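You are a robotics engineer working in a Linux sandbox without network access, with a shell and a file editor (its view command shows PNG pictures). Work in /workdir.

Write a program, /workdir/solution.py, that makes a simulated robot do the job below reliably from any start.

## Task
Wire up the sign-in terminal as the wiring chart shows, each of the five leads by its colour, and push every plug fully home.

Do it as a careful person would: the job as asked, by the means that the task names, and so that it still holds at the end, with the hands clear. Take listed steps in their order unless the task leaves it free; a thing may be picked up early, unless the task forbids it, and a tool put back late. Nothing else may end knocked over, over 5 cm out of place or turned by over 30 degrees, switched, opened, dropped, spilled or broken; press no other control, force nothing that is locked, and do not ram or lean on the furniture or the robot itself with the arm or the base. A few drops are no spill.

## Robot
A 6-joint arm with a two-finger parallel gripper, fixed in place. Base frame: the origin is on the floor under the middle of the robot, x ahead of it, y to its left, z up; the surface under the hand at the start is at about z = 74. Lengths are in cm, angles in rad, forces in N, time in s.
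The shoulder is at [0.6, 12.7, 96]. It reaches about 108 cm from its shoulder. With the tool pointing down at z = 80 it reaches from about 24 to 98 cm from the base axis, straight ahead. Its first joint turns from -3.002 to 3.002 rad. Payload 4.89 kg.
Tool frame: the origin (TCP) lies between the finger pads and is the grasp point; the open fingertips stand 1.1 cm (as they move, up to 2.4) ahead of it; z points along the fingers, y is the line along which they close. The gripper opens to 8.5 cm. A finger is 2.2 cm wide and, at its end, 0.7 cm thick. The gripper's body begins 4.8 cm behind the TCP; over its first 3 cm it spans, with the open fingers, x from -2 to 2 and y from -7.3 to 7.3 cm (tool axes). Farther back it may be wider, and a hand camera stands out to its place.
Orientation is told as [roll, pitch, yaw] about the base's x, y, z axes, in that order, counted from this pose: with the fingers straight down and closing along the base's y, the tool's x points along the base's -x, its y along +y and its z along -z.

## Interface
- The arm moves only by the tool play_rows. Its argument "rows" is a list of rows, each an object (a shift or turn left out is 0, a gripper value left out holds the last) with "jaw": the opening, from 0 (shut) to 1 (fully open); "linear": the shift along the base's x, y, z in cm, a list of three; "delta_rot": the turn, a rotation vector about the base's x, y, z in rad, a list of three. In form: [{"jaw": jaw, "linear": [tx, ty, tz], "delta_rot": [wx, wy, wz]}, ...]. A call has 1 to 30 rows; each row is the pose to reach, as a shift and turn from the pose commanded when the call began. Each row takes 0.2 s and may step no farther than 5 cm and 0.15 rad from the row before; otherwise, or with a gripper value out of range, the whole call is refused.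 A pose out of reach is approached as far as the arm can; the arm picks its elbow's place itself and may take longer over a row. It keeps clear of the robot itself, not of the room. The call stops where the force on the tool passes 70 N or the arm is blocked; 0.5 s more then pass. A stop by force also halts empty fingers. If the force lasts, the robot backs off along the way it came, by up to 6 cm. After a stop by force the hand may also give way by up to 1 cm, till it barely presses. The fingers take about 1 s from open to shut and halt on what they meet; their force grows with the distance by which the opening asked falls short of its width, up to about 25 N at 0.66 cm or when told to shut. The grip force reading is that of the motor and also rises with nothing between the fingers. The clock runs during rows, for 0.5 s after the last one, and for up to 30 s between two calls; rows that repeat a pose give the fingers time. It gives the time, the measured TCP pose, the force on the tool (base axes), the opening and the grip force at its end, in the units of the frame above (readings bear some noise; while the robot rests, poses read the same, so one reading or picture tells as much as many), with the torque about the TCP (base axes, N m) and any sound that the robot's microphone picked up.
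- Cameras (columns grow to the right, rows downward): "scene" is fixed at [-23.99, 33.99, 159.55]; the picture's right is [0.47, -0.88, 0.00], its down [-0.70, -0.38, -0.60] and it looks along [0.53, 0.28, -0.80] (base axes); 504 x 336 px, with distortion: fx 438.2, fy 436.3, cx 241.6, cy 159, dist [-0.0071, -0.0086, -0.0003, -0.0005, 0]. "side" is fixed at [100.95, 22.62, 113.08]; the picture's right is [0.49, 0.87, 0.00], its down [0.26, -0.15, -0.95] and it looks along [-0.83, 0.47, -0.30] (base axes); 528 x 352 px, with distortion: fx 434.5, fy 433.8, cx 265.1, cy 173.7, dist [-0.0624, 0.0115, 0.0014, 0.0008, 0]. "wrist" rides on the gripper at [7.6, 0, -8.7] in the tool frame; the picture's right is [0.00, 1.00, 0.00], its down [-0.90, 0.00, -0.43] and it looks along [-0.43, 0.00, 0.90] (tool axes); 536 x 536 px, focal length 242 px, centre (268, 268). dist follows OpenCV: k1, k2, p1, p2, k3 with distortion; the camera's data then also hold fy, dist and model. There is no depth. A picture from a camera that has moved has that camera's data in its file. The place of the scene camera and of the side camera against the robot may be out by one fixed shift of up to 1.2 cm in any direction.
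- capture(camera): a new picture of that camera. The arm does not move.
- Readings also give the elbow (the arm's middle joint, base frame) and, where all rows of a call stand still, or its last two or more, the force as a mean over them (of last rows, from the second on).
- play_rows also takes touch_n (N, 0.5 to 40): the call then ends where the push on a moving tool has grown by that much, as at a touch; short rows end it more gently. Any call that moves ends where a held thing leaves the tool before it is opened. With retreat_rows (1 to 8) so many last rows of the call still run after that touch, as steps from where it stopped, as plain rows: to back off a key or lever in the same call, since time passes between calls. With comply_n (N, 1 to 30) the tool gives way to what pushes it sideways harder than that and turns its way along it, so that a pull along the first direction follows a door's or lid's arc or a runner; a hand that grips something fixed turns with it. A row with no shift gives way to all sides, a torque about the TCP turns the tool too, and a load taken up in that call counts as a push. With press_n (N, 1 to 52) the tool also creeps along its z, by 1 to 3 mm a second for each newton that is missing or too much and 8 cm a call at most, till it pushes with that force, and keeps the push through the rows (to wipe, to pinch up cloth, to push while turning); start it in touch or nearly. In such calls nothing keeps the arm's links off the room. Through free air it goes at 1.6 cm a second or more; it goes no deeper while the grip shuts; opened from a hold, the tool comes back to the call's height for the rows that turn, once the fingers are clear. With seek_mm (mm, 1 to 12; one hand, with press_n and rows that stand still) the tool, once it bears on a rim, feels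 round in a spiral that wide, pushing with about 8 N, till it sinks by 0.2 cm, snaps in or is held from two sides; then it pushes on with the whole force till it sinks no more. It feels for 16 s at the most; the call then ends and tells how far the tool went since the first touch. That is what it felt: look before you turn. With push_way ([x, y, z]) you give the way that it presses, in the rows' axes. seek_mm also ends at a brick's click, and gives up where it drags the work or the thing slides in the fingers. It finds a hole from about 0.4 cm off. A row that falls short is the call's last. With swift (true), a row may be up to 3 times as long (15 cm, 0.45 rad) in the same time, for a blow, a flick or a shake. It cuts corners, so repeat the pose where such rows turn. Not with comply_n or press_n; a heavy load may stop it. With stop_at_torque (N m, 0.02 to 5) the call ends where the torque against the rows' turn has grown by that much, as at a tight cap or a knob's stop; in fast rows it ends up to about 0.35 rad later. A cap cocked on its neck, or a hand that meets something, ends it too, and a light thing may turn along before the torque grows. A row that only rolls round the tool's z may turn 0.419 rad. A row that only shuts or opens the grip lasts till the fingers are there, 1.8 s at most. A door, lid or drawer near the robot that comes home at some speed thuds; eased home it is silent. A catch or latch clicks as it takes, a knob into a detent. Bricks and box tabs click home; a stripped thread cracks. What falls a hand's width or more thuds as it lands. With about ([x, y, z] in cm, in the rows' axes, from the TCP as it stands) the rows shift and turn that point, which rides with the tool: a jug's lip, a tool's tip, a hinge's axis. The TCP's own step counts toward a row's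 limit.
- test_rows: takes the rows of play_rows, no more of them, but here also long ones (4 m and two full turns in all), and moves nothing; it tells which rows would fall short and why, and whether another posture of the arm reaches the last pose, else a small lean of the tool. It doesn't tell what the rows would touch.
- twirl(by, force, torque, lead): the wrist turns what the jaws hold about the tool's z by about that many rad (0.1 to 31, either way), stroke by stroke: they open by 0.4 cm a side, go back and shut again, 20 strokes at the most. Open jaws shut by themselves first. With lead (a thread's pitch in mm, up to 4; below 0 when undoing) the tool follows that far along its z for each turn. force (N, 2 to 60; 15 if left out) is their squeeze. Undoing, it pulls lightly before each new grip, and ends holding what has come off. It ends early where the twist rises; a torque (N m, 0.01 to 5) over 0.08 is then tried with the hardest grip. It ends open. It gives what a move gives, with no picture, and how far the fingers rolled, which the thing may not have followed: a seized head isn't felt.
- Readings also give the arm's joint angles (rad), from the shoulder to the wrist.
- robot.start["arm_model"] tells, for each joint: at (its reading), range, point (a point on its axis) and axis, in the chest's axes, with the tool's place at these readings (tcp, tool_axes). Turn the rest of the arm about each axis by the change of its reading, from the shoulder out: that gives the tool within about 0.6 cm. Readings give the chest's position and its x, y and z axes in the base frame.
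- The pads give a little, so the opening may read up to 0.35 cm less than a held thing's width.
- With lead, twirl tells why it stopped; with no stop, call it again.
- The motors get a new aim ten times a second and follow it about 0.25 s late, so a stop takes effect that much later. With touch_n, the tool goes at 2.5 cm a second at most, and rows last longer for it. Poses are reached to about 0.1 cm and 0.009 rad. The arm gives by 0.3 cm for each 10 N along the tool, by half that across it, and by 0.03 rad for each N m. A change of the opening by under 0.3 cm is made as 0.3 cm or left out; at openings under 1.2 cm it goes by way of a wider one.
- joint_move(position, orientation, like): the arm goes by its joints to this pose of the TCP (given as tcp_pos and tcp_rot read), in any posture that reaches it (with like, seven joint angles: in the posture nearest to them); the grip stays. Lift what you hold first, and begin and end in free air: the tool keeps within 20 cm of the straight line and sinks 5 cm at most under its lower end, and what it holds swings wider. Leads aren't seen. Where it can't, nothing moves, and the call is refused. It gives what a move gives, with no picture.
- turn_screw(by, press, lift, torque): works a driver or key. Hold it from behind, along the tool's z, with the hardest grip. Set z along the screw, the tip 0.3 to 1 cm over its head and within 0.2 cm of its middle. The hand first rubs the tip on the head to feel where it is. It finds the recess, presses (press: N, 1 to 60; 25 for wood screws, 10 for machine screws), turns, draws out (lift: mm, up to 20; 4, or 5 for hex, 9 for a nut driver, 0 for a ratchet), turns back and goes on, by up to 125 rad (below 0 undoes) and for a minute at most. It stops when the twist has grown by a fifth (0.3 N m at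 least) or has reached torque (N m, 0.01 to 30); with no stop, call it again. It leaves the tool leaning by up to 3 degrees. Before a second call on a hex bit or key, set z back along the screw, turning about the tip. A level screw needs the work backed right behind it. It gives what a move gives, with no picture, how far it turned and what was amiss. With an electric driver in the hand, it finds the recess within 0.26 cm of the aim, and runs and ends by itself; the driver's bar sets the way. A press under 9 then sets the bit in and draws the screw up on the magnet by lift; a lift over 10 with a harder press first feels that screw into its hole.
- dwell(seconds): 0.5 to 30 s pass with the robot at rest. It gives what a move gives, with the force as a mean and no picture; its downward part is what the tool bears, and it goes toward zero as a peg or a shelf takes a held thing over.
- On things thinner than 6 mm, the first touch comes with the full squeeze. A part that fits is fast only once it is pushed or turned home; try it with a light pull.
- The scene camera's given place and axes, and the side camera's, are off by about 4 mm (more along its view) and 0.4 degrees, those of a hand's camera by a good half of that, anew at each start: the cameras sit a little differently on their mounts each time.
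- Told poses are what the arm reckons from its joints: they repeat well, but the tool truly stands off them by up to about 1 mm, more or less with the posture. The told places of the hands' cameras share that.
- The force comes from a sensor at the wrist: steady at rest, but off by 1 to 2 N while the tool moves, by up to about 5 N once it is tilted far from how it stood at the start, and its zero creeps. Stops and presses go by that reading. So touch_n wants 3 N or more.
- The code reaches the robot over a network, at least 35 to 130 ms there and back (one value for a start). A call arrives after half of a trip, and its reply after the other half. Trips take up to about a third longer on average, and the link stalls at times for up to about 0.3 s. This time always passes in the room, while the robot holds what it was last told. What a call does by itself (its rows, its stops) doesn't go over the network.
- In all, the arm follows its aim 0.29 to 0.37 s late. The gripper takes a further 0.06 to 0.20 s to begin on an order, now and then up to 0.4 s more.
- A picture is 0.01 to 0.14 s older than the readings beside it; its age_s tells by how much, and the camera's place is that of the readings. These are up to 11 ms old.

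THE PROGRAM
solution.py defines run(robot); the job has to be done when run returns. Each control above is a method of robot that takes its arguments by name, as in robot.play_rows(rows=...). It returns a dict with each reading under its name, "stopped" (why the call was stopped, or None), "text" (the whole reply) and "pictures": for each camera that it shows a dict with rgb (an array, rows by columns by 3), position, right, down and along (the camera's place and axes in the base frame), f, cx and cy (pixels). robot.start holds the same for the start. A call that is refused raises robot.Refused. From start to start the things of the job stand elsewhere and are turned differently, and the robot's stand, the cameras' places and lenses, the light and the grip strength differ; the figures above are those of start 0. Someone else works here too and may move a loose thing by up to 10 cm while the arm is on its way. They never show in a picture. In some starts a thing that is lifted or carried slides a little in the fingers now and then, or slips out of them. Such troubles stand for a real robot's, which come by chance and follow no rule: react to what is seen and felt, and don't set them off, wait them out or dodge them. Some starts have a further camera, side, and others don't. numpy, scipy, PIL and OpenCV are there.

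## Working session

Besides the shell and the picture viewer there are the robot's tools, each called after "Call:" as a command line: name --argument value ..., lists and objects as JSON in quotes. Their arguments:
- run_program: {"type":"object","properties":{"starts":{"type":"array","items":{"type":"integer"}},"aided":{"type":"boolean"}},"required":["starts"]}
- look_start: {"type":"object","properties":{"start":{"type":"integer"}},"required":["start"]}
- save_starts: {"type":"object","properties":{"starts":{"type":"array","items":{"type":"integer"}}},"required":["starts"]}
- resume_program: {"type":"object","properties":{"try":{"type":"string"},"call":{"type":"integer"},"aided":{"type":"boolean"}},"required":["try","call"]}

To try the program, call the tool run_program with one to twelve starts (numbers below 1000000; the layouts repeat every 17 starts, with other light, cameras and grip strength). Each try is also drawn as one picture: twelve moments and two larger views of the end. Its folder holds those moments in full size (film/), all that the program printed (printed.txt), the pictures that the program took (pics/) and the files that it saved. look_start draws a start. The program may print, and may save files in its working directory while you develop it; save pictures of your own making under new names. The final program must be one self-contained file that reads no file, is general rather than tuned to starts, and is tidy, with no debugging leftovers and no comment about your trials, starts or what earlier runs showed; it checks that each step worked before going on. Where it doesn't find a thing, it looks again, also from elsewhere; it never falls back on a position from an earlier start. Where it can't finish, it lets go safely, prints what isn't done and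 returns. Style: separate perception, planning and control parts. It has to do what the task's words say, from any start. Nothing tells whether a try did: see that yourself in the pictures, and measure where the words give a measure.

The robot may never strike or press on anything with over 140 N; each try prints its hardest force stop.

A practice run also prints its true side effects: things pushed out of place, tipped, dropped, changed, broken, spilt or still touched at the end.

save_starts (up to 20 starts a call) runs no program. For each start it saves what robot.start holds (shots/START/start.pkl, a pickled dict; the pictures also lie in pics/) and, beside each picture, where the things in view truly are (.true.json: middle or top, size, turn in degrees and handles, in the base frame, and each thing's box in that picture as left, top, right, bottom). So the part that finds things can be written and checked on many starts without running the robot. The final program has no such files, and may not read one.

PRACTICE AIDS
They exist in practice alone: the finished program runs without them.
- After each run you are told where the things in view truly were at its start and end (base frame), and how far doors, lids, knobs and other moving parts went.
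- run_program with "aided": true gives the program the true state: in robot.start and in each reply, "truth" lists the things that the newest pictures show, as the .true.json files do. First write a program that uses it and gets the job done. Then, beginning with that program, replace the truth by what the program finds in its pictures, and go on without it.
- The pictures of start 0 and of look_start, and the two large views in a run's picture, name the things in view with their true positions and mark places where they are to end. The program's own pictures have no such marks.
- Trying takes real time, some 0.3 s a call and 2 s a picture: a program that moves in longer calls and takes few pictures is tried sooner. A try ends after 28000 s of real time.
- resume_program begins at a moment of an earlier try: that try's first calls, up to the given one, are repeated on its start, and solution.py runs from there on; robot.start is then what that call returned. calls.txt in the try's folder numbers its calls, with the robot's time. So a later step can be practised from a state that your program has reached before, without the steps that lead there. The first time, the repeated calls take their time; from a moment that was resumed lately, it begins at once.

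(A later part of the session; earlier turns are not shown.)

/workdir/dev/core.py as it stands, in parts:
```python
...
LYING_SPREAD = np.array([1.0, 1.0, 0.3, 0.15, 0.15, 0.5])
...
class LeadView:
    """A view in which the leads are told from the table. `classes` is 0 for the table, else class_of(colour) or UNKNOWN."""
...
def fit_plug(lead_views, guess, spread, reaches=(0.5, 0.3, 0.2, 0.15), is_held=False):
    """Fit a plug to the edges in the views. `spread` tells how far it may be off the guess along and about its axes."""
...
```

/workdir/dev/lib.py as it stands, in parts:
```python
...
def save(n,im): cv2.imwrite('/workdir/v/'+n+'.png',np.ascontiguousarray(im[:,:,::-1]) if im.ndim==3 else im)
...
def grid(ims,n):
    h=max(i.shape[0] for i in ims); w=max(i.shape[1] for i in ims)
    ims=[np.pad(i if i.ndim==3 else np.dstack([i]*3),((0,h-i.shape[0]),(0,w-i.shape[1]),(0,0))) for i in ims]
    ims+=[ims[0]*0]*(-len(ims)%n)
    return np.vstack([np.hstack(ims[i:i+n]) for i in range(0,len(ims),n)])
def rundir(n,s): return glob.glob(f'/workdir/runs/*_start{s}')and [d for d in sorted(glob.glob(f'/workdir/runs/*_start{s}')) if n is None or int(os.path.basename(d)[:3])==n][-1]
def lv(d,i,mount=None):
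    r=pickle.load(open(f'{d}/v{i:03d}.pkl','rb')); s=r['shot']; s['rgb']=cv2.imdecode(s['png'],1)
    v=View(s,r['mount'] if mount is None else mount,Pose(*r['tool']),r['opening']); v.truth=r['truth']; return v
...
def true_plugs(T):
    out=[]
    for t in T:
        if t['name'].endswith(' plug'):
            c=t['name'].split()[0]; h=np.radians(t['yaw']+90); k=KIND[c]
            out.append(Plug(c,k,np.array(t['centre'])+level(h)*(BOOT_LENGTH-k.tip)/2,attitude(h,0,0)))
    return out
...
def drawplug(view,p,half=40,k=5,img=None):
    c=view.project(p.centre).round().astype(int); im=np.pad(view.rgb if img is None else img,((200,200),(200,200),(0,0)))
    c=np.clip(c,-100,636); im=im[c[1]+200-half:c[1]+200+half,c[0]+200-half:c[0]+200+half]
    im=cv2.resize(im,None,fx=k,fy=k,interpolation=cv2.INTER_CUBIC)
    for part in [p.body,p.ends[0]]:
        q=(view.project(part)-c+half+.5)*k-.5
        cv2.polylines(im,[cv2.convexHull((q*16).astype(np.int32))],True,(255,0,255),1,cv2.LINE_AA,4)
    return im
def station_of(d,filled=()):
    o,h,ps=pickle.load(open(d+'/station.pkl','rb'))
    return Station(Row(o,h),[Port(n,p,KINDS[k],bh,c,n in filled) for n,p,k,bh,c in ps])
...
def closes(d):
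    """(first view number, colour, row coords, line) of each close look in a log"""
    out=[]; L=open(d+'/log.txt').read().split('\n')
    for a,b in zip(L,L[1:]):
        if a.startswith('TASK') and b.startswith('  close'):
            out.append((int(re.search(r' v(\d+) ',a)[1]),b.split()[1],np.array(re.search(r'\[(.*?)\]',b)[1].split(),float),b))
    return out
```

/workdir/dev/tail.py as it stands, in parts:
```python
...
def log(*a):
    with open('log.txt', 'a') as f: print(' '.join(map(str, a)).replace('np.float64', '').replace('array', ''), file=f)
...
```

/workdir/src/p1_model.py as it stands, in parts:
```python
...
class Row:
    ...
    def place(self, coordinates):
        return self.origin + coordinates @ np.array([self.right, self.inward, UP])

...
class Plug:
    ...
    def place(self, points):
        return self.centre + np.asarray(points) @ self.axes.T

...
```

Call:
run_program --starts '[0,9,3,12]' --aided true

```text
start 0: the program ran to its end; ended at 982 s after 689 calls; force stops 1, the hardest at 70 N; side effects: none; picture: runs/016_start0/film.png
truly, at the start (base frame, cm): blue lead middle [12.9, 71.0, 74.3]; blue plug middle [33.2, 63.8, 74.6], turned -115.0 degrees; blue plug middle [-8.6, 74.2, 74.6], turned 77.0 degrees; red lead middle [37.7, 58.5, 74.2]; red plug middle [16.1, 53.3, 74.6], turned 104.0 degrees; red plug middle [59.1, 64.1, 74.6], turned -69.0 degrees; green lead middle [23.4, 71.6, 74.4]; green plug middle [45.5, 72.3, 74.6], turned -89.0 degrees; green plug middle [3.2, 63.9, 74.7], turned 132.0 degrees; yellow lead middle [28.5, 61.6, 74.2]; yellow plug middle [6.2, 60.0, 74.6], turned 94.0 degrees; yellow plug middle [50.8, 63.7, 74.6], turned -83.0 degrees; black lead middle [25.7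, 67.7, 74.2]; black plug middle [47.7, 67.1, 74.6], turned -91.0 degrees; black plug middle [3.5, 68.2, 74.6], turned 87.0 degrees; blue tray middle [69.0, 7.0, 75.7], turned -90.0 degrees
truly, at the end (base frame, cm): blue lead middle [5.1, 65.4, 75.4]; blue plug middle [16.5, 75.5, 77.0], turned 0.0 degrees; blue plug middle [-5.5, 75.6, 77.0], turned 0.0 degrees; red lead middle [14.0, 64.2, 75.3]; red plug middle [6.6, 75.5, 76.9], turned 0.0 degrees; red plug middle [21.3, 75.5, 77.0], turned 0.0 degrees; green lead middle [34.4, 64.7, 75.3]; green plug middle [44.3, 75.8, 77.0], turned 0.0 degrees; green plug middle [26.0, 75.8, 77.0], turned 0.0 degrees; yellow lead middle [41.4, 64.9, 75.5]; yellow plug middle [30.9, 75.7, 77.0], turned 0.0 degrees; yellow plug middle [52.9, 75.7, 77.0], turned 0.0 degrees; black lead middle [47.8, 65.6, 75.4]; black plug middle [61.3, 75.5, 77.0], turned 0.0 degrees; black plug middle [35.6, 75.5, 76.9], turned 0.0 degrees; wiring chart middle [22.5, 97.0, 88.7], turned 3.0 degrees

start 9: the program ran to its end; ended at 1191 s after 855 calls; force stops 1, the hardest at 76 N; side effects: none; picture: runs/016_start9/film.png
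truly, at the start (base frame, cm): blue lead middle [31.5, 58.3, 74.2]; blue plug middle [53.5, 54.9, 74.6], turned -99.0 degrees; blue plug middle [9.6, 61.6, 74.6], turned 81.0 degrees; red lead middle [36.3, 47.3, 74.2]; red plug middle [14.3, 49.9, 74.6], turned 83.0 degrees; red plug middle [58.3, 44.7, 74.6], turned -97.0 degrees; green lead middle [39.9, 61.0, 74.5]; green plug middle [61.8, 64.1, 74.6], turned -87.0 degrees; green plug middle [18.2, 60.9, 74.8], turned 76.0 degrees; yellow lead middle [57.0, 49.0, 74.2]; yellow plug middle [34.6, 50.1, 74.6], turned 87.0 degrees; yellow plug middle [79.3, 47.9, 74.6], turned -93.0 degrees; black lead middle [47.3, 59.8, 74.2]; black plug middle [69.2, 56.5, 74.6], turned -99.0 degrees; black plug middle [25.8, 64.6, 74.6], turned 76.0 degrees; wiring chart middle [50.3, 87.4, 88.7], turned 2.0 degrees
truly, at the end (base frame, cm): blue lead middle [25.1, 55.2, 75.1]; blue plug middle [36.4, 65.5, 77.0], turned 0.0 degrees; blue plug middle [14.5, 65.5, 77.0], turned 0.0 degrees; red lead middle [33.2, 54.2, 75.5]; red plug middle [26.5, 65.5, 77.0], turned 0.0 degrees; red plug middle [41.2, 65.5, 77.0], turned 0.0 degrees; green lead middle [48.2, 55.7, 75.3]; green plug middle [64.3, 65.6, 77.0], turned -1.0 degrees; green plug middle [33.5, 62.5, 74.8], turned 33.0 degrees; yellow lead middle [61.5, 54.9, 75.4]; yellow plug middle [50.8, 65.7, 77.0], turned 0.0 degrees; yellow plug middle [72.8, 65.7, 77.0], turned 0.0 degrees; black lead middle [68.5, 55.6, 75.3]; black plug middle [81.3, 65.5, 77.0], turned 0.0 degrees; black plug middle [55.6, 65.6, 77.0], turned 0.0 degrees; wiring chart middle [50.3, 87.4, 88.7], turned 2.0 degrees
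Not done (too many attempts). Ports without their plug: CHIME

start 3: the program ran to its end; ended at 695 s after 503 calls; force stops 0; side effects: none; picture: runs/016_start3/film.png
truly, at the start (base frame, cm): blue lead middle [30.6, 53.9, 74.2]; blue plug middle [52.8, 53.4, 74.6], turned -90.0 degrees; blue plug middle [8.5, 53.6, 74.6], turned 95.0 degrees; red lead middle [27.2, 46.0, 74.2]; red plug middle [5.1, 46.9, 74.6], turned 88.0 degrees; red plug middle [49.3, 45.1, 74.6], turned -92.0 degrees; green lead middle [32.3, 61.7, 74.2]; green plug middle [54.7, 61.7, 74.6], turned -90.0 degrees; green plug middle [9.9, 61.7, 74.6], turned 90.0 degrees; yellow lead middle [43.7, 54.2, 74.4]; yellow plug middle [22.3, 49.7, 74.6], turned 87.0 degrees; yellow plug middle [64.8, 60.9, 74.6], turned -77.0 degrees; black lead middle [22.7, 59.8, 74.2]; black plug middle [44.9, 59.6, 74.6], turned -86.0 degrees; black plug middle [0.7, 61.8, 74.6], turned 83.0 degrees
truly, at the end (base frame, cm): blue lead middle [15.1, 54.9, 75.3]; blue plug middle [26.4, 65.5, 77.0], turned 0.0 degrees; blue plug middle [4.5, 65.5, 77.0], turned 0.0 degrees; red lead middle [23.1, 54.2, 75.4]; red plug middle [16.5, 65.5, 77.0], turned 0.0 degrees; red plug middle [31.2, 65.5, 77.0], turned 0.0 degrees; green lead middle [46.6, 56.4, 75.4]; green plug middle [54.3, 65.8, 77.0], turned 0.0 degrees; green plug middle [36.0, 65.7, 77.0], turned 0.0 degrees; yellow lead middle [49.8, 55.5, 75.3]; yellow plug middle [40.8, 65.7, 77.0], turned 0.0 degrees; yellow plug middle [62.8, 65.7, 77.0], turned 0.0 degrees; black lead middle [57.9, 55.7, 75.5]; black plug middle [71.3, 65.5, 77.0], turned 0.0 degrees; black plug middle [45.6, 65.5, 76.9], turned 0.0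 degrees; wiring chart middle [31.2, 89.4, 88.7], turned -2.0 degrees

start 12: the program ran to its end; ended at 734 s after 522 calls; force stops 0; side effects: none; picture: runs/016_start12/film.png
truly, at the start (base frame, cm): blue lead middle [25.9, 60.0, 74.4]; blue plug middle [47.7, 63.4, 74.6], turned -81.0 degrees; blue plug middle [4.0, 56.7, 74.6], turned 99.0 degrees; red lead middle [37.4, 50.9, 74.2]; red plug middle [15.3, 52.3, 74.6], turned 87.0 degrees; red plug middle [59.5, 49.6, 74.6], turned -94.0 degrees; green lead middle [31.7, 72.2, 74.2]; green plug middle [54.0, 70.3, 74.6], turned -93.0 degrees; green plug middle [9.4, 73.3, 74.6], turned 88.0 degrees; yellow lead middle [44.0, 64.8, 74.3]; yellow plug middle [22.4, 58.9, 74.8], turned 107.0 degrees; yellow plug middle [65.7, 70.0, 74.6], turned -76.0 degrees; black lead middle [31.8, 71.5, 74.3]; black plug middle [53.4, 74.5, 74.6], turned -94.0 degrees; black plug middle [10.2, 68.1, 74.6], turned 92.0 degrees
truly, at the end (base frame, cm): blue lead middle [10.1, 64.9, 75.3]; blue plug middle [21.4, 75.5, 77.0], turned 0.0 degrees; blue plug middle [-0.5, 75.5, 77.0], turned 0.0 degrees; red lead middle [18.2, 64.2, 75.4]; red plug middle [11.5, 75.5, 77.0], turned 0.0 degrees; red plug middle [26.2, 75.5, 77.0], turned 0.0 degrees; green lead middle [43.2, 66.6, 75.3]; green plug middle [49.3, 75.8, 77.0], turned -56.0 degrees; green plug middle [31.0, 75.8, 77.0], turned 180.0 degrees; yellow lead middle [47.2, 66.2, 75.3]; yellow plug middle [35.8, 75.7, 77.0], turned 0.0 degrees; yellow plug middle [57.9, 75.7, 77.0], turned 0.0 degrees; black lead middle [53.1, 65.8, 75.4]; black plug middle [66.3, 75.5, 77.0], turned 0.0 degrees; black plug middle [40.6, 75.6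, 77.0], turned 0.0 degrees; wiring chart middle [25.5, 97.2, 88.7], turned 1.0 degrees
```

```bash
cd /workdir && ls runs | tail -4 && for s in 0 9 3 12; do echo == $s; grep -cE "TASK" runs/016_start$s/log.txt; grep END runs/016_start$s/log.txt; done
```

```text
016_start0
016_start12
016_start3
016_start9
== 0
17
END t982 v136 cpu80 []
== 9
36
END t1190 v229 cpu126 ['CHIME']
== 3
11
END t695 v100 cpu59 []
== 12
12
END t734 v105 cpu61 []
```

```bash
cd /workdir && tail -n +4 runs/016_start0/log.txt | grep -vE "^  (last|pick x|insert True)" | cut -c1-210
```

```text
TASK t63 v16 BADGE PRINTER DRAW blue [-35.   -2.6   0.6] h167 r-0 roll-3 s1.00 seen 10 of 10 setbacks 0
  drawplan 22 end [-35.   -2.6   0.6] (([-28.3,  -4.5,   2.8]), (2.97), ([-32.4, -20. ,   2.8]), (1.77))
  drawplan 9 end [-35.   -2.6   0.6] (([-28.7,  -4.6,   2.6]), (2.97), ([-36.7, -18.4,   2.6]), (1.77))
  grasp True lean0.00 roll-0.15 open1.6 dz0.01 w 0.24 24.6
  draw_out True
TASK t106 v21 DOOR CHIME DRAW green [19.2 -4.6  0.6] h1 r-1 roll0 s1.00 seen 10 of 10 setbacks 0
  drawplan 14 end [19.2 -4.6  0.6] (([14.5, -4.9,  2.6]), (0.0), ([ 14.5, -26.9,   2.6]), (1.2))
  drawplan 8 end [19.2 -4.6  0.6] (([14.3, -5. ,  2.6]), (0.0), ([ 14.3, -27. ,   2.6]), (1.2))
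  grasp True lean0.00 roll0.15 open1.6 dz-0.03 w 0.33 24.7
  draw_out True
TASK t149 v26 POWER PACK connect black [21.6 -9.8  0.5] h-1 r-0 roll4 s0.99 seen 10 of 10 setbacks 0
  close black [21.6 -9.8  0.7] h-1 r-2 roll6 s0.89 err [ 0.12  0.07 -0.03] h1 tilt 90 z[74.0, 75.2] cov/beside [0, 0]
  grasp True lean0.30 roll0.00 open2.6 dz0.08 w 1.41 25.4
  held t175 v31 x-0.25 z2.52 lean17.9 s0.70 err [ 0.05 -0.06 -0.05] h-0 tilt 92 z[78.3, 79.7] rise 1 w 1.41
  push HOME [-0.03  0.03] -1.16/0 -1.02/1 -0.94/0 -0.83/4 -0.76/5 -0.64/6 -0.57/8 -0.55/9 -0.39/9 -0.36/11 -0.32/13 -0.24/16 0.12/9* 0.14/10 0.15/14 0.16/17 0.15/11
TASK t208 v33 POWER DRAW black [ -4.2 -12.8   0.7] h-178 r-1 roll-2 s0.72 seen 8 of 9 setbacks 0
  drawplan 16 end [ -4.2 -12.8   0.7] None
  drawplan 0 end [ -4.2 -12.8   0.7] None
  draw_out False
TASK t223 v38 POWER DRAW black [ -4.2 -12.8   0.7] h-176 r-1 roll-4 s0.83 seen 8 of 9 setbacks 1
  drawplan 14 end [ -4.2 -12.8   0.7] None
  drawplan 0 end [ -4.2 -12.8   0.7] None
  draw_out False
TASK t239 v43 POWER DRAW black [ -4.2 -12.8   0.7] h-178 r-0 roll-4 s0.79 seen 8 of 9 setbacks 2
  drawplan 15 end [ -4.2 -12.8   0.7] None
  drawplan 0 end [ -4.2 -12.8   0.7] None
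  draw_out False
TASK t256 v48 BADGE PRINTER connect blue [-37.2 -11.2   0.6] h160 r0 roll-1 s1.00 seen 8 of 9 setbacks 3
  close blue [-37.1 -11.3   0.7] h160 r-0 roll-7 s1.00 err [-0.02 -0.02 -0.01] h-0 tilt 90 z[74.0, 75.2] cov/beside [0, 0]
  grasp True lean0.33 roll0.00 open2.9 dz0.01 w 1.67 25.0
  held t280 v53 x-0.33 z2.47 lean19.3 s0.97 err [ 0.05  0.02 -0.04] h0 tilt 90 z[78.4, 79.6] rise -0 w 1.72
  push HOME [-0.05 -0.02] -1.01/1 -0.92/0 -0.79/2 -0.74/2 -0.66/5 -0.57/6 -0.54/8 -0.44/9 -0.40/11 -0.37/12 -0.30/16 0.05/9* 0.09/11 0.10/14 0.12/17 0.11/10
TASK t313 v55 PRINTER connect blue [  5.9 -14.4   0.7] h-25 r-2 roll-5 s1.00 seen 7 of 8 setbacks 3
  close blue [  5.9 -14.4   0.6] h-25 r2 roll1 s0.92 err [ 0.04  0.05 -0.04] h0 tilt 89 z[74.0, 75.3] cov/beside [0, 1]
  grasp True lean0.25 roll0.00 open2.9 dz-0.00 w 1.72 24.7
  held t340 v60 x-0.33 z2.72 lean14.1 s1.00 err [ 0.17 -0.06 -0.13] h-0 tilt 88 z[78.3, 79.7] rise -1 w 1.67
  push HOME [-0.01 -0.02] -1.07/0 -0.90/1 -0.83/0 -0.72/1 -0.59/4 -0.50/5 -0.46/7 -0.45/8 -0.31/9 -0.25/12 -0.21/14 -0.18/16 0.20/8* 0.21/13 0.22/15 0.23/20 0.21/9
TASK t374 v62 CHIME connect green [ -7.6 -11.8   0.9] h164 r-8 roll-1 s1.00 seen 6 of 7 setbacks 3
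  close green [ -7.6 -11.8   0.9] h164 r-13 roll-1 s0.96 err [-0.07 -0.07 -0.05] h-0 tilt 77 z[73.7, 76.0] cov/beside [0, 0]
  grasp True lean0.11 roll0.00 open2.6 dz-0.01 w 1.41 24.5
  held t396 v67 x-0.32 z2.44 lean19.6 s1.00 err [-0.02 -0.03 -0.04] h-0 tilt 90 z[78.4, 79.6] rise -0 w 1.41
  push HOME [-0.07  0.04] -1.51/0 -1.43/1 -1.30/1 -1.16/1 -1.02/3 -0.97/4 -0.90/5 -0.85/6 -0.63/3 -0.58/5 -0.51/6 -0.43/9 -0.40/11 -0.36/13 -0.31/15 0.06/9* 0.09/12 0.10/15 0.10/20 0.09/8
TASK t433 v69 DOOR CHIME connect green [ 26.9 -32.8   0.7] h-10 r1 roll5 s0.90 seen 6 of 6 setbacks 3
  close green [ 26.9 -32.7   0.7] h-9 r0 roll2 s0.91 err [0.05 0.07 0.01] h-0 tilt 90 z[74.0, 75.2] cov/beside [0, 0]
  grasp True lean0.33 roll0.00 open2.6 dz0.03 w 1.41 25.0
  held t459 v74 x-0.33 z2.55 lean18.6 s1.00 err [ 0.1  -0.04 -0.15] h0 tilt 90 z[78.3, 79.6] rise 0 w 1.41
  push HOME [-0.04  0.01] -1.59/0 -1.47/1 -1.38/0 -1.21/0 -1.10/1 -1.00/1 -0.95/3 -0.85/4 -0.78/6 -0.56/3 -0.52/3 -0.47/5 -0.38/8 -0.31/9 -0.26/12 -0.22/14 0.14/8* 0.19/10 0.20/13 0.21/17 0.19/8
TASK t496 v76 POWER connect black [ -3.8 -12.2   0.7] h-174 r-1 roll-5 s1.00 seen 5 of 5 setbacks 3
  close black [ -3.8 -12.2   0.6] h-174 r-1 roll-6 s1.00 err [-0.07 -0.02 -0.04] h-0 tilt 90 z[74.0, 75.2] cov/beside [0, 0]
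  grasp True lean0.32 roll0.00 open2.6 dz0.04 w 1.41 24.2
  held t520 v81 x-0.40 z2.51 lean16.6 s0.95 err [-0.01 -0.02  0.05] h0 tilt 95 z[78.1, 79.7] rise 2 w 1.41
  push HOME [-0.06  0.  ] -1.12/1 -0.99/0 -0.93/2 -0.84/3 -0.74/5 -0.67/6 -0.64/9 -0.52/8 -0.45/10 -0.39/13 -0.32/15 -0.03/9* 0.04/10 0.05/14 0.06/16 0.07/21 0.05/10
TASK t553 v83 NETWORK BOX connect yellow [ 24.3 -13.6   0.6] h14 r0 roll-7 s0.63 seen 4 of 4 setbacks 0
  close yellow [ 24.5 -13.8   0.8] h15 r-0 roll-12 s0.82 err [-0.    0.06  0.17] h-1 tilt 90 z[74.0, 75.2] cov/beside [0, 1]
  grasp True lean0.22 roll0.00 open2.6 dz0.32 w 1.41 24.5
  held t577 v88 x-0.27 z2.72 lean12.7 s0.00 err [ 3.75 -1.49  4.3 ] h81 tilt 90 z[74.0, 75.2] rise 0 w 1.41
  lay_down
TASK t591 v90 CARD READER connect red [-10.  -23.6   0.8] h-166 r1 roll-4 s0.99 seen 4 of 4 setbacks 1
  close red [-10.  -23.6   0.6] h-166 r0 roll-1 s1.00 err [-0.13 -0.07 -0.03] h0 tilt 90 z[74.0, 75.2] cov/beside [0, 0]
  grasp True lean0.34 roll0.00 open2.9 dz0.01 w 1.72 24.3
  held t617 v95 x-0.37 z2.51 lean20.5 s0.97 err [0.09 0.04 0.  ] h-0 tilt 90 z[78.3, 79.6] rise -1 w 1.72
  push HOME [-0.04 -0.03] -1.06/0 -0.95/1 -0.84/1 -0.73/1 -0.68/3 -0.58/5 -0.54/7 -0.51/10 -0.38/10 -0.33/13 -0.25/15 0.02/9* 0.12/9 0.13/12 0.15/16 0.17/20 0.15/9
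TASK t651 v97 READER connect red [ 15.6 -19.7   0.6] h-0 r0 roll-4 s1.00 seen 3 of 3 setbacks 1
  close red [ 15.7 -19.7   0.7] h-1 r0 roll1 s0.97 err [0.08 0.04 0.01] h0 tilt 90 z[74.0, 75.2] cov/beside [0, 0]
  grasp True lean0.34 roll0.00 open2.9 dz0.01 w 1.67 24.6
  held t675 v102 x-0.34 z2.57 lean19.4 s0.93 err [ 0.13 -0.04 -0.15] h1 tilt 90 z[78.3, 79.6] rise -1 w 1.72
  push HOME [-0.05 -0.03] -1.01/1 -0.85/1 -0.75/1 -0.68/2 -0.61/4 -0.53/6 -0.48/9 -0.36/9 -0.30/11 -0.27/13 -0.21/15 0.12/8* 0.19/11 0.20/13 0.21/17 0.22/20 0.21/10
TASK t708 v104 NETWORK BOX connect yellow [ 24.4 -16.2   0.6] h-22 r1 roll-6 s0.93 seen 2 of 2 setbacks 1
  close yellow [ 24.5 -16.4   0.7] h-18 r2 roll2 s0.80 err [-0.08  0.08  0.04] h-2 tilt 90 z[74.0, 75.2] cov/beside [0, 1]
  grasp True lean0.25 roll0.00 open2.6 dz-0.01 w 1.41 24.8
  held t735 v109 x-0.51 z2.55 lean16.4 s0.88 err [-0.12 -0.02  0.08] h-0 tilt 89 z[78.3, 79.6] rise -4 w 1.41
  push ON_RIM [-0.06  0.01] -1.41/1 -1.29/1 -1.26/4 -1.11/5 -1.09/7 -1.08/10 -1.06/14 -0.97/5
  push FAILED [-0.05 -0.17] -1.45/0 -1.31/1 -1.28/3 -1.25/7 -1.24/8 -1.22/11 -1.17/15 -0.89/11 -0.70/10 -0.68/13 -0.68/16 -0.66/19 -0.66/21 -0.61/25 -0.56/27 -0.53/28 -0.44/30 -0.40/31 -0.31/33 -0.33/18
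  insert False
  held t776 v110 x-0.49 z2.52 lean12.3 s0.96 err [ 0.   -0.03 -0.02] h-0 tilt 96 z[78.2, 79.9] rise 4 w 1.41
  push HOME [-0.04 -0.  ] -1.47/1 -1.37/1 -1.25/0 -1.07/3 -1.00/4 -0.96/4 -0.83/6 -0.78/7 -0.61/4 -0.51/8 -0.48/9 -0.43/11 -0.38/14 -0.34/16 0.08/9* 0.08/11 0.10/14 0.11/17 0.10/11
TASK t811 v112 NET connect yellow [ -9.7 -20.1   0.7] h-157 r0 roll-4 s0.52 seen 1 of 1 setbacks 0
  close yellow [ -9.8 -20.2   0.8] h-166 r4 roll12 s0.83 err [-0.15 -0.06  0.12] h-0 tilt 90 z[74.0, 75.2] cov/beside [0, 1]
  grasp True lean0.28 roll0.00 open2.6 dz0.01 w 1.41 24.6
  held t836 v117 x-0.03 z2.81 lean13.9 s1.00 err [ 0.3  -0.08 -0.2 ] h-0 tilt 86 z[78.1, 79.6] rise -1 w 1.41
  push FAILED [-0.02 -0.05] -1.35/1 -1.20/-0 -1.13/1 -1.01/0 -0.86/0 -0.81/1 -0.71/3 -0.69/6 -0.68/9 -0.52/10 -0.34/7 -0.33/9 -0.31/13 -0.29/15 -0.29/20 -0.26/23 -0.15/26 -0.12/28 -0.02/28 -0.00/31 0.02/34 -0.0
  insert False
  held t868 v118 x0.01 z2.83 lean14.9 s1.00 err [ 0.3  -0.02 -0.28] h0 tilt 86 z[78.4, 80.0] rise -1 w 1.41
  push FAILED [-0.03 -0.02] -1.38/1 -1.28/1 -1.13/0 -1.07/0 -0.93/-0 -0.81/0 -0.72/2 -0.68/4 -0.55/5 -0.52/6 -0.33/5 -0.32/8 -0.30/13 -0.25/15 -0.23/17 -0.18/19 -0.13/23 -0.12/26 -0.09/31 -0.04/33 -0.08/13
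  insert False
  lay_down
TASK t911 v120 NET connect yellow [  2.6 -14.8   0.6] h127 r-4 roll9 s0.88 seen 1 of 1 setbacks 1
  close yellow [  2.6 -14.9   0.8] h127 r-1 roll-9 s0.94 err [ 0.05 -0.12  0.14] h0 tilt 88 z[74.0, 75.3] cov/beside [0, 1]
  grasp True lean0.19 roll0.00 open2.6 dz-0.01 w 1.41 25.0
  held t931 v125 x-0.40 z2.49 lean14.2 s0.92 err [-0.   -0.03 -0.01] h0 tilt 90 z[78.2, 79.4] rise -1 w 1.41
  push HOME [-0.05  0.07] -1.41/0 -1.31/1 -1.19/0 -1.06/1 -1.02/3 -0.97/4 -0.85/6 -0.78/7 -0.59/5 -0.51/8 -0.48/10 -0.42/11 -0.37/13 -0.30/16 0.04/9* 0.11/10 0.12/12 0.13/17 0.11/10
  inspect blue False [ 0.13  0.06 -0.1 ] s1.00 err [-0.01 -0.02 -0.14] h-0 tilt 90 z[76.4, 77.6]
  inspect red False [ 0.11 -0.07 -0.15] s1.00 err [ 0.06 -0.04 -0.09] h-0 tilt 92 z[76.3, 77.6]
  inspect blue False [ 0.08 -0.03  0.12] s0.97 err [ 0.07 -0.02  0.06] h-0 tilt 89 z[76.4, 77.6]
  inspect red False [ 0.09 -0.02  0.15] s0.90 err [ 0.07 -0.01  0.07] h-1 tilt 90 z[76.4, 77.6]
  inspect green False [0.12 0.   0.05] s1.00 err [ 0.03 -0.09 -0.01] h-0 tilt 90 z[76.4, 77.6]
  inspect green True [ 0.08 -0.03  0.06] s0.75 err [-0.01 -0.12  0.01] h-0 tilt 90 z[76.4, 77.6]
  inspect yellow False [ 0.11 -0.04  0.16] s0.94 err [ 0.09 -0.03  0.08] h-1 tilt 90 z[76.4, 77.6]
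  inspect black False [0.07 0.03 0.01] s1.00 err [ 0.09 -0.07  0.04] h0 tilt 92 z[76.3, 77.6]
  inspect black True [0.05 0.03 0.03] s1.00 err [ 0.07 -0.08  0.05] h-0 tilt 92 z[76.3, 77.6]
  inspect green False [ 0.1  -0.02  0.09] s1.00 err [-0.01 -0.11  0.  ] h-0 tilt 90 z[76.4, 77.6]
  inspect green True [ 0.09 -0.01  0.11] s0.99 err [-0.02 -0.1   0.04] h-0 tilt 90 z[76.4, 77.6]
  inspect yellow False [0.16 0.03 0.02] s1.00 err [ 0.11  0.03 -0.06] h-0 tilt 90 z[76.4, 77.6]
  inspect black False [ 0.09 -0.   -0.02] s0.88 err [ 0.08 -0.11 -0.1 ] h0 tilt 90 z[76.4, 77.6]
  inspect black True [ 0.07 -0.05 -0.05] s0.87 err [ 0.06 -0.16 -0.12] h1 tilt 90 z[76.4, 77.6]
END t982 v136 cpu80 []
```

```bash
cd /workdir && cat > dev/brief.sh <<'E'
#!/bin/sh
# brief.sh rundir : the log without routine lines
tail -n +4 /workdir/runs/$1/log.txt | grep -vE "^  (last|pick x|insert True|inspect|push HOME|draw_out True)" | sed -E 's/ setbacks / sb/; s/cov.beside //; s/ roll-?[0-9]+ / /; s/ open[0-9.]+//; s/[ ]+/ /g; s/\(\(?//g; s/\)\)?//g' | cut -c1-${2:-170}
E
chmod +x dev/brief.sh; dev/brief.sh 016_start9 | awk '/TASK/{n++} n>=9' | head -90; cd dev; cat > t6.py <<'E'
from lib import *
d=rundir(16,0)
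save('a',grid([lv(d,i).rgb[:400,68:468] for i in (32,35,86,87,115,116)],3))
E
python t6.py
```

```text
TASK t427 v63 POWER connect black [ 1.1 -18.6 0.6] h167 r0 s1.00 seen 7 of 7 sb3
 close black [ 1.1 -18.6 0.6] h167 r-0 s1.00 err [-0.05 0.02 0.01] h-0 tilt 90 z[74.0, 75.2] [0, 1]
 grasp True lean0.22 roll0.00 dz0.04 w 1.39 31.0
 held t451 v68 x-0.31 z2.70 lean13.7 s1.00 err [ 0.06 -0.01 0.01] h-1 tilt 90 z[78.4, 79.7] rise -1 w 1.39
TASK t484 v70 BADGE PRINTER connect blue [-34.2 -7.9 0.6] h169 r-1 s1.00 seen 6 of 6 sb0
 close blue [-34.1 -7.9 0.7] h169 r0 s1.00 err [ 0.03 -0.03 0.09] h0 tilt 90 z[74.0, 75.2] [0, 0]
 grasp True lean0.33 roll0.00 dz0.07 w 1.68 30.6
 held t507 v75 x-0.34 z2.56 lean19.3 s1.00 err [0.04 0.03 0.08] h-0 tilt 90 z[78.3, 79.5] rise -0 w 1.71
TASK t541 v77 PRINTER connect blue [ 6.4 -15.1 0.7] h-0 r-1 s0.93 seen 5 of 5 sb0
 close blue [ 6.4 -15.1 0.6] h-1 r2 s0.96 err [-0.03 -0.02 0.05] h-1 tilt 90 z[74.0, 75.2] [0, 1]
 grasp True lean0.26 roll0.00 dz0.10 w 1.71 30.9
 move short [36.44 55.62 81.67] 1.57 at [37.77 56.25 81.82] None [] [39.4, 20.2, -5.7]
 move short [36.44 54.02 79.87] 1.57 at [37.17 54.8 80.73] stopped in row 3: the force on the tool passed its limit at 76 N the readings are from after the stop; the comm
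 lay_down
TASK t580 v83 PRINTER connect blue [ -7.9 -12.3 0.8] h77 r-8 s1.00 seen 5 of 5 sb1
 close blue [ -7.9 -12.3 0.8] h77 r-10 s0.97 err [-0.01 -0.06 -0.05] h-1 tilt 80 z[73.8, 75.9] [0, 0]
 grasp True lean0.16 roll0.00 dz-0.01 w 1.71 31.2
 held t599 v88 x-0.37 z2.46 lean20.7 s0.94 err [ 0.05 0.04 -0.02] h0 tilt 89 z[78.4, 79.7] rise -2 w 1.68
 move short [36.45 61.59 79.19] 1.57 at [36.48 61.62 79.16] stopped in row 6: the held thing left the tool; the commanded pose is now the measured one [] [-0.5, -0.9, 1.4
 insert False
 lay_down
TASK t614 v90 PRINTER DRAW blue [-8. -5.6 0.6] h78 r-1 s1.00 seen 5 of 5 sb2
 drawplan 21 end [-8. -5.6 0.6] [ -9.4, -10.8, 2.5], 1.22, [ -5.9, -16.9, 2.5], 1.76
 drawplan 8 end [-8. -5.6 0.6] [ -9.3, -10.7, 2.5], 1.22, [ -5.8, -16.7, 2.5], 1.76
 grasp True lean0.00 roll0.00 dz0.01 w 0.32 30.8
TASK t647 v95 PRINTER connect blue [ -6.5 -11.6 0.6] h101 r-1 s1.00 seen 5 of 5 sb3
 close blue [ -6.5 -11.7 0.7] h102 r-1 s1.00 err [-0. -0.02 0.11] h-0 tilt 90 z[74.0, 75.2] [0, 0]
 grasp True lean0.31 roll0.00 dz0.02 w 1.68 31.1
 held t666 v100 x-0.33 z2.51 lean19.1 s1.00 err [-0.06 0.03 0.08] h-0 tilt 91 z[78.3, 79.6] rise 0 w 1.68
TASK t698 v102 NETWORK BOX connect yellow [ 35.2 -19. 0.6] h-2 r1 s1.00 seen 4 of 4 sb0
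 close yellow [ 35.1 -19. 0.5] h0 r-0 s0.99 err [ 0.03 0.15 -0.07] h-1 tilt 90 z[74.0, 75.2] [0, 0]
 grasp True lean0.32 roll0.00 dz0.03 w 1.39 31.0
 held t722 v107 x-0.42 z2.55 lean17.8 s1.00 err [ 0.06 -0.05 -0.03] h1 tilt 91 z[78.5, 79.9] rise 1 w 1.39
TASK t759 v109 NET connect yellow [ -8.5 -20.6 0.6] h-176 r-0 s0.92 seen 3 of 3 sb0
 close yellow [ -8.5 -20.7 0.6] h-175 r-0 s1.00 err [ 0.02 -0.09 -0. ] h-1 tilt 90 z[74.0, 75.2] [0, 1]
 grasp True lean0.22 roll0.00 dz-0.04 w 1.39 31.3
 held t782 v114 x-0.40 z2.62 lean12.4 s1.00 err [ 0.06 -0.02 0.01] h0 tilt 90 z[78.4, 79.6] rise 0 w 1.39
TASK t817 v116 CARD READER connect red [-31.2 -17.3 0.6] h163 r-0 s1.00 seen 2 of 2 sb0
 close red [-31.2 -17.3 0.6] h162 r-0 s1.00 err [-0.06 0.02 0.05] h0 tilt 90 z[74.0, 75.2] [0, 0]
 grasp True lean0.33 roll0.00 dz0.04 w 1.68 30.6
 held t839 v121 x-0.36 z2.52 lean19.6 s1.00 err [ 0.03 -0.01 0.07] h-1 tilt 90 z[78.3, 79.6] rise -1 w 1.71
TASK t872 v123 READER connect red [ 13. -24.3 0.6] h-3 r1 s0.96 seen 1 of 1 sb0
 close red [ 13. -24.3 0.6] h-3 r1 s0.98 err [0.06 0.02 0. ] h-0 tilt 90 z[74.0, 75.2] [0, 0]
 grasp True lean0.34 roll0.00 dz0.06 w 1.68 30.5
 held t896 v128 x-0.34 z2.55 lean19.8 s1.00 err [0.01 0.03 0.02] h1 tilt 89 z[78.4, 79.7] rise -1 w 1.71
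TASK t944 v140 CHIME DRAW green [-12.4 -4.7 0.8] h124 r-9 s0.98 seen 1 of 1 sb0
 drawplan 7 end [-12.4 -4.7 0.8] None
 drawplan 0 end [-12.4 -4.7 0.8] None
 draw_out False
TASK t958 v145 CHIME DRAW green [-12.4 -4.6 0.8] h124 r-6 s0.93 seen 1 of 1 sb1
 drawplan 7 end [-12.4 -4.6 0.8] None
 drawplan 0 end [-12.4 -4.6 0.8] None
 draw_out False
TASK t972 v150 CHIME DRAW green [-12.4 -4.7 0.8] h126 r-4 s0.90 seen 1 of 1 sb2
 drawplan 7 end [-12.4 -4.7 0.8] None
 drawplan 0 end [-12.4 -4.7 0.8] None
 draw_out False
TASK t986 v155 CHIME DRAW green [-12.4 -4.7 0.9] h124 r-7 s0.85 seen 1 of 1 sb3
 drawplan 6 end [-12.4 -4.7 0.9] None
 drawplan 0 end [-12.4 -4.7 0.9] None
 draw_out False
TASK t1000 v160 CHIME DRAW green [-12.4 -4.7 0.8] h125 r-4 s0.84 seen 1 of 1 sb4
 drawplan 7 end [-12.4 -4.7 0.8] None
 drawplan 0 end [-12.4 -4.7 0.8] None
 draw_out False
TASK t1014 v165 CHIME DRAW green [-12.4 -4.7 0.8] h124 r-6 s0.92 seen 1 of 1 sb5
 drawplan 7 end [-12.4 -4.7 0.8] None
 drawplan 0 end [-12.4 -4.7 0.8] None
 draw_out False
TASK t1028 v170 CHIME DRAW green [-12.4 -4.7 0.8] h125 r-5 s0.93 seen 1 of 1 sb6
 drawplan 7 end [-12.4 -4.7 0.8] None
 drawplan 0 end [-12.4 -4.7 0.8] None
 draw_out False
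TASK t1042 v175 CHIME DRAW green [-12.4 -4.7 0.8] h125 r-4 s0.88 seen 1 of 1 sb7
 drawplan 7 end [-12.4 -4.7 0.8] None
 drawplan 0 end [-12.4 -4.7 0.8] None
 draw_out False
TASK t1056 v180 CHIME DRAW green [-12.4 -4.7 0.8] h124 r-5 s0.88 seen 1 of 1 sb8
 drawplan 7 end [-12.4 -4.7 0.8] None
 drawplan 0 end [-12.4 -4.7 0.8] None
 draw_out False
TASK t1070 v185 CHIME DRAW green [-12.4 -4.7 0.8] h125 r-5 s0.91 seen 1 of 1 sb9
 drawplan 7 end [-12.4 -4.7 0.8] None
 drawplan 0 end [-12.4 -4.7 0.8] None
 draw_out False
TASK t1084 v190 CHIME DRAW green [-12.4 -4.7 0.9] h124 r-8 s0.93 seen 1 of 1 sb10
 drawplan 7 end [-12.4 -4.7 0.9] None
 drawplan 0 end [-12.4 -4.7 0.9] None
 draw_out False
TASK t1098 v195 CHIME DRAW green [-12.4 -4.7 0.8] h125 r-4 s0.84 seen 1 of 1 sb11
```

View /workdir/v/a.png

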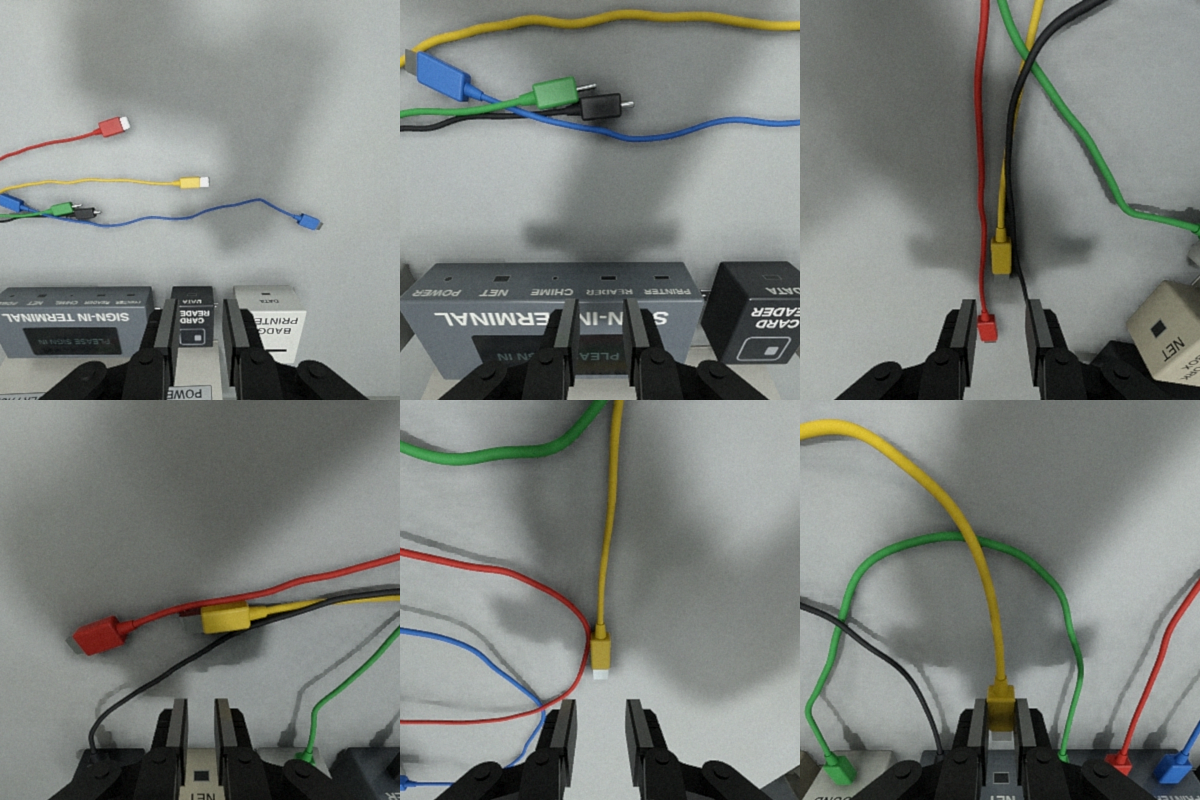

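```bash
cd /workdir/dev; cat > t6.py <<'E'
from lib import *
d=rundir(16,9)
save('a',grid([lv(d,i).rgb[:400,68:468] for i in (75,79,80,81,139,142)],3))
E
python t6.py; grep -B3 -A2 "s0.00" ../runs/016_start0/log.txt | cut -c1-150; awk '($2>568 && $2<592)' ../runs/016_start0/calls.txt | tr '\n' ';'; grep -B3 -A12 "inspect green" ../runs/016_start9/log.txt | head -14 | cut -c1-120; dev=1; ../dev/brief.sh 016_start9 | awk '/TASK/{n++} n<9' | grep -E "TASK|green|short"
```

```text
  last [0.02 0.05 0.  ] s0.84
  grasp True lean0.22 roll0.00 open2.6 dz0.32 w 1.41 24.5
  pick x-0.27 z2.72 lean12.7 s0.82
  held t577 v88 x-0.27 z2.72 lean12.7 s0.00 err [ 3.75 -1.49  4.3 ] h81 tilt 90 z[74.0, 75.2] rise 0 w 1.41
  lay_down
TASK t591 v90 CARD READER connect red [-10.  -23.6   0.8] h-166 r1 roll-4 s0.99 seen 4 of 4 setbacks 1
376 568.6 s play_rows;377 570.3 s play_rows;378 571.6 s play_rows;379 573.3 s play_rows;380 577.0 s play_rows;381 577.1 s capture;382 579.1 s play_rows;383 581.4 s play_rows;384 582.9 s play_rows;385 584.6 s play_rows;386 585.9 s play_rows;387 587.8 s play_rows;388 587.9 s capture;389 591.2 s play_rows;390 591.3 s capture;  inspect red False [ 0.13 -0.05 -0.01] s1.00 err [ 0.04 -0.1   0.01] h-0 tilt 90 z[76.4, 77.6]
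  inspect blue False [0.14 0.01 0.02] s0.93 err [ 0.05 -0.04  0.04] h0 tilt 90 z[76.4, 77.6]
  inspect red False [ 0.17 -0.02  0.02] s0.85 err [ 0.07 -0.07  0.06] h-0 tilt 90 z[76.4, 77.6]
  inspect green False [ 0.14  0.04 -0.  ] s0.05 err [  3.62 -12.31   2.15] h-35 tilt 80 z[73.8, 75.8]
  inspect green True [-0.01  0.09 -0.  ] s0.18 err [  3.33 -12.29   2.23] h-34 tilt 80 z[73.8, 75.8]
  inspect yellow False [ 0.14 -0.09  0.02] s0.92 err [ 0.06 -0.12  0.05] h-2 tilt 90 z[76.4, 77.6]
  inspect black False [ 0.11 -0.   -0.02] s1.00 err [-0.02 -0.04  0.01] h-0 tilt 90 z[76.4, 77.6]
  inspect black True [ 0.1 -0.   0. ] s1.00 err [-0.03 -0.04  0.02] h-1 tilt 90 z[76.4, 77.6]
  inspect green False [-0.   -0.01  0.01] s0.97 err [ 0.03 -0.07  0.03] h-0 tilt 90 z[76.4, 77.6]
  inspect green True [-0.03 -0.01  0.04] s0.96 err [ 0.01 -0.06  0.07] h0 tilt 90 z[76.4, 77.6]
  inspect yellow False [ 0.26 -0.03 -0.02] s0.97 err [ 0.13 -0.09  0.02] h1 tilt 90 z[76.4, 77.6]
  inspect black False [ 0.1  -0.01  0.03] s1.00 err [-0.   -0.04  0.09] h0 tilt 90 z[76.4, 77.7]
  inspect black True [0.06 0.01 0.04] s0.98 err [-0.04 -0.02  0.1 ] h2 tilt 90 z[76.4, 77.7]
TASK t944 v140 CHIME DRAW green [-12.4  -4.7   0.8] h124 r-9 roll-4 s0.98 seen 1 of 1 setbacks 0
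TASK t63 v16 DOOR CHIME DRAW green [15.6 -2.8 0.6] h3 r-2 s1.00 seen 10 of 10 sb0
TASK t106 v21 POWER DRAW black [-20.3 -2.3 0.6] h164 r-4 s1.00 seen 10 of 10 sb0
TASK t149 v26 POWER PACK connect black [ 2.2 -12.7 0.5] h12 r1 s0.97 seen 10 of 10 sb0
TASK t210 v33 POWER DRAW black [ -0.6 -19.5 0.6] h155 r2 s0.41 seen 9 of 9 sb0
TASK t226 v38 POWER DRAW black [ -0.7 -19.5 0.6] h155 r2 s0.44 seen 9 of 9 sb1
TASK t240 v43 POWER DRAW black [ -0.6 -19.5 0.6] h154 r1 s0.41 seen 9 of 9 sb2
TASK t255 v48 DOOR CHIME connect green [19.2 -6.8 0.6] h76 r-2 s0.98 seen 9 of 9 sb3
 close green [19.2 -6.9 0.6] h76 r-1 s0.98 err [-0.04 -0.01 0.07] h0 tilt 90 z[74.0, 75.2] [0, 0]
TASK t367 v56 CHIME connect green [-13.6 -10.4 0.6] h151 r-1 s1.00 seen 8 of 8 sb3
 close green [-13.5 -10.4 0.7] h151 r-2 s1.00 err [-0.04 0. 0.08] h-0 tilt 88 z[74.0, 75.3] [0, 1]
```

View /workdir/v/a.png

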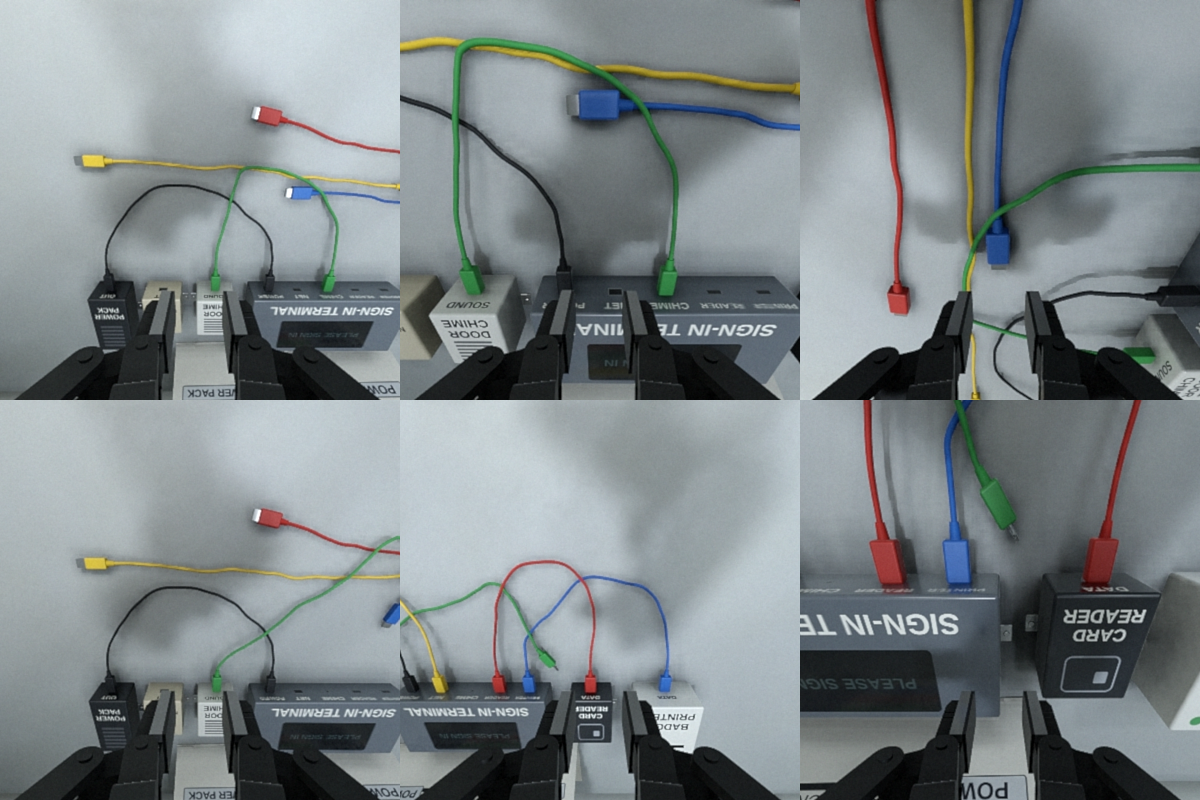

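```bash
cd /workdir/dev; cat > t6.py <<'E'
from lib import *
d=rundir(16,0); st=station_of(d); ims=[]
for i in (104,112):
    lvs=[LeadView(lv(d,j),st) for j in range(i,i+3)]
    uvw=[x for x in closes(d) if x[0]==i][0][2]
    t=min([p for p in true_plugs(lvs[2].view.truth) if p.colour=='yellow'],key=lambda p:np.linalg.norm(p.centre-st.row.place(uvw)))
    p=fit_plug(lvs,t,LYING_SPREAD); print(p.centre-t.centre,p.support)
    for l in lvs[:2]:
        ims.append(drawplug(l.view,p,32,5)); ims.append(drawplug(l.view,p,32,5,np.dstack([((l.paleness+.3)*220).clip(0,255).astype(np.uint8)]*3)))
for i in (108,116):
    v=lv(d,i); l=LeadView(v,st)
    t=min([p for p in true_plugs(v.truth) if p.colour=='yellow'],key=lambda p:np.linalg.norm(p.centre-v.tool.position))
    ims.append(drawplug(v,t,32,5)); ims.append(drawplug(v,t,32,5,np.dstack([((l.paleness+.3)*220).clip(0,255).astype(np.uint8)]*3)))
save('a',grid(ims,4))
E
python t6.py
```

```text
[-0.11  0.12  0.04] 0.8031088082901554
[0.13 0.12 0.1 ] 0.8534031413612565
```

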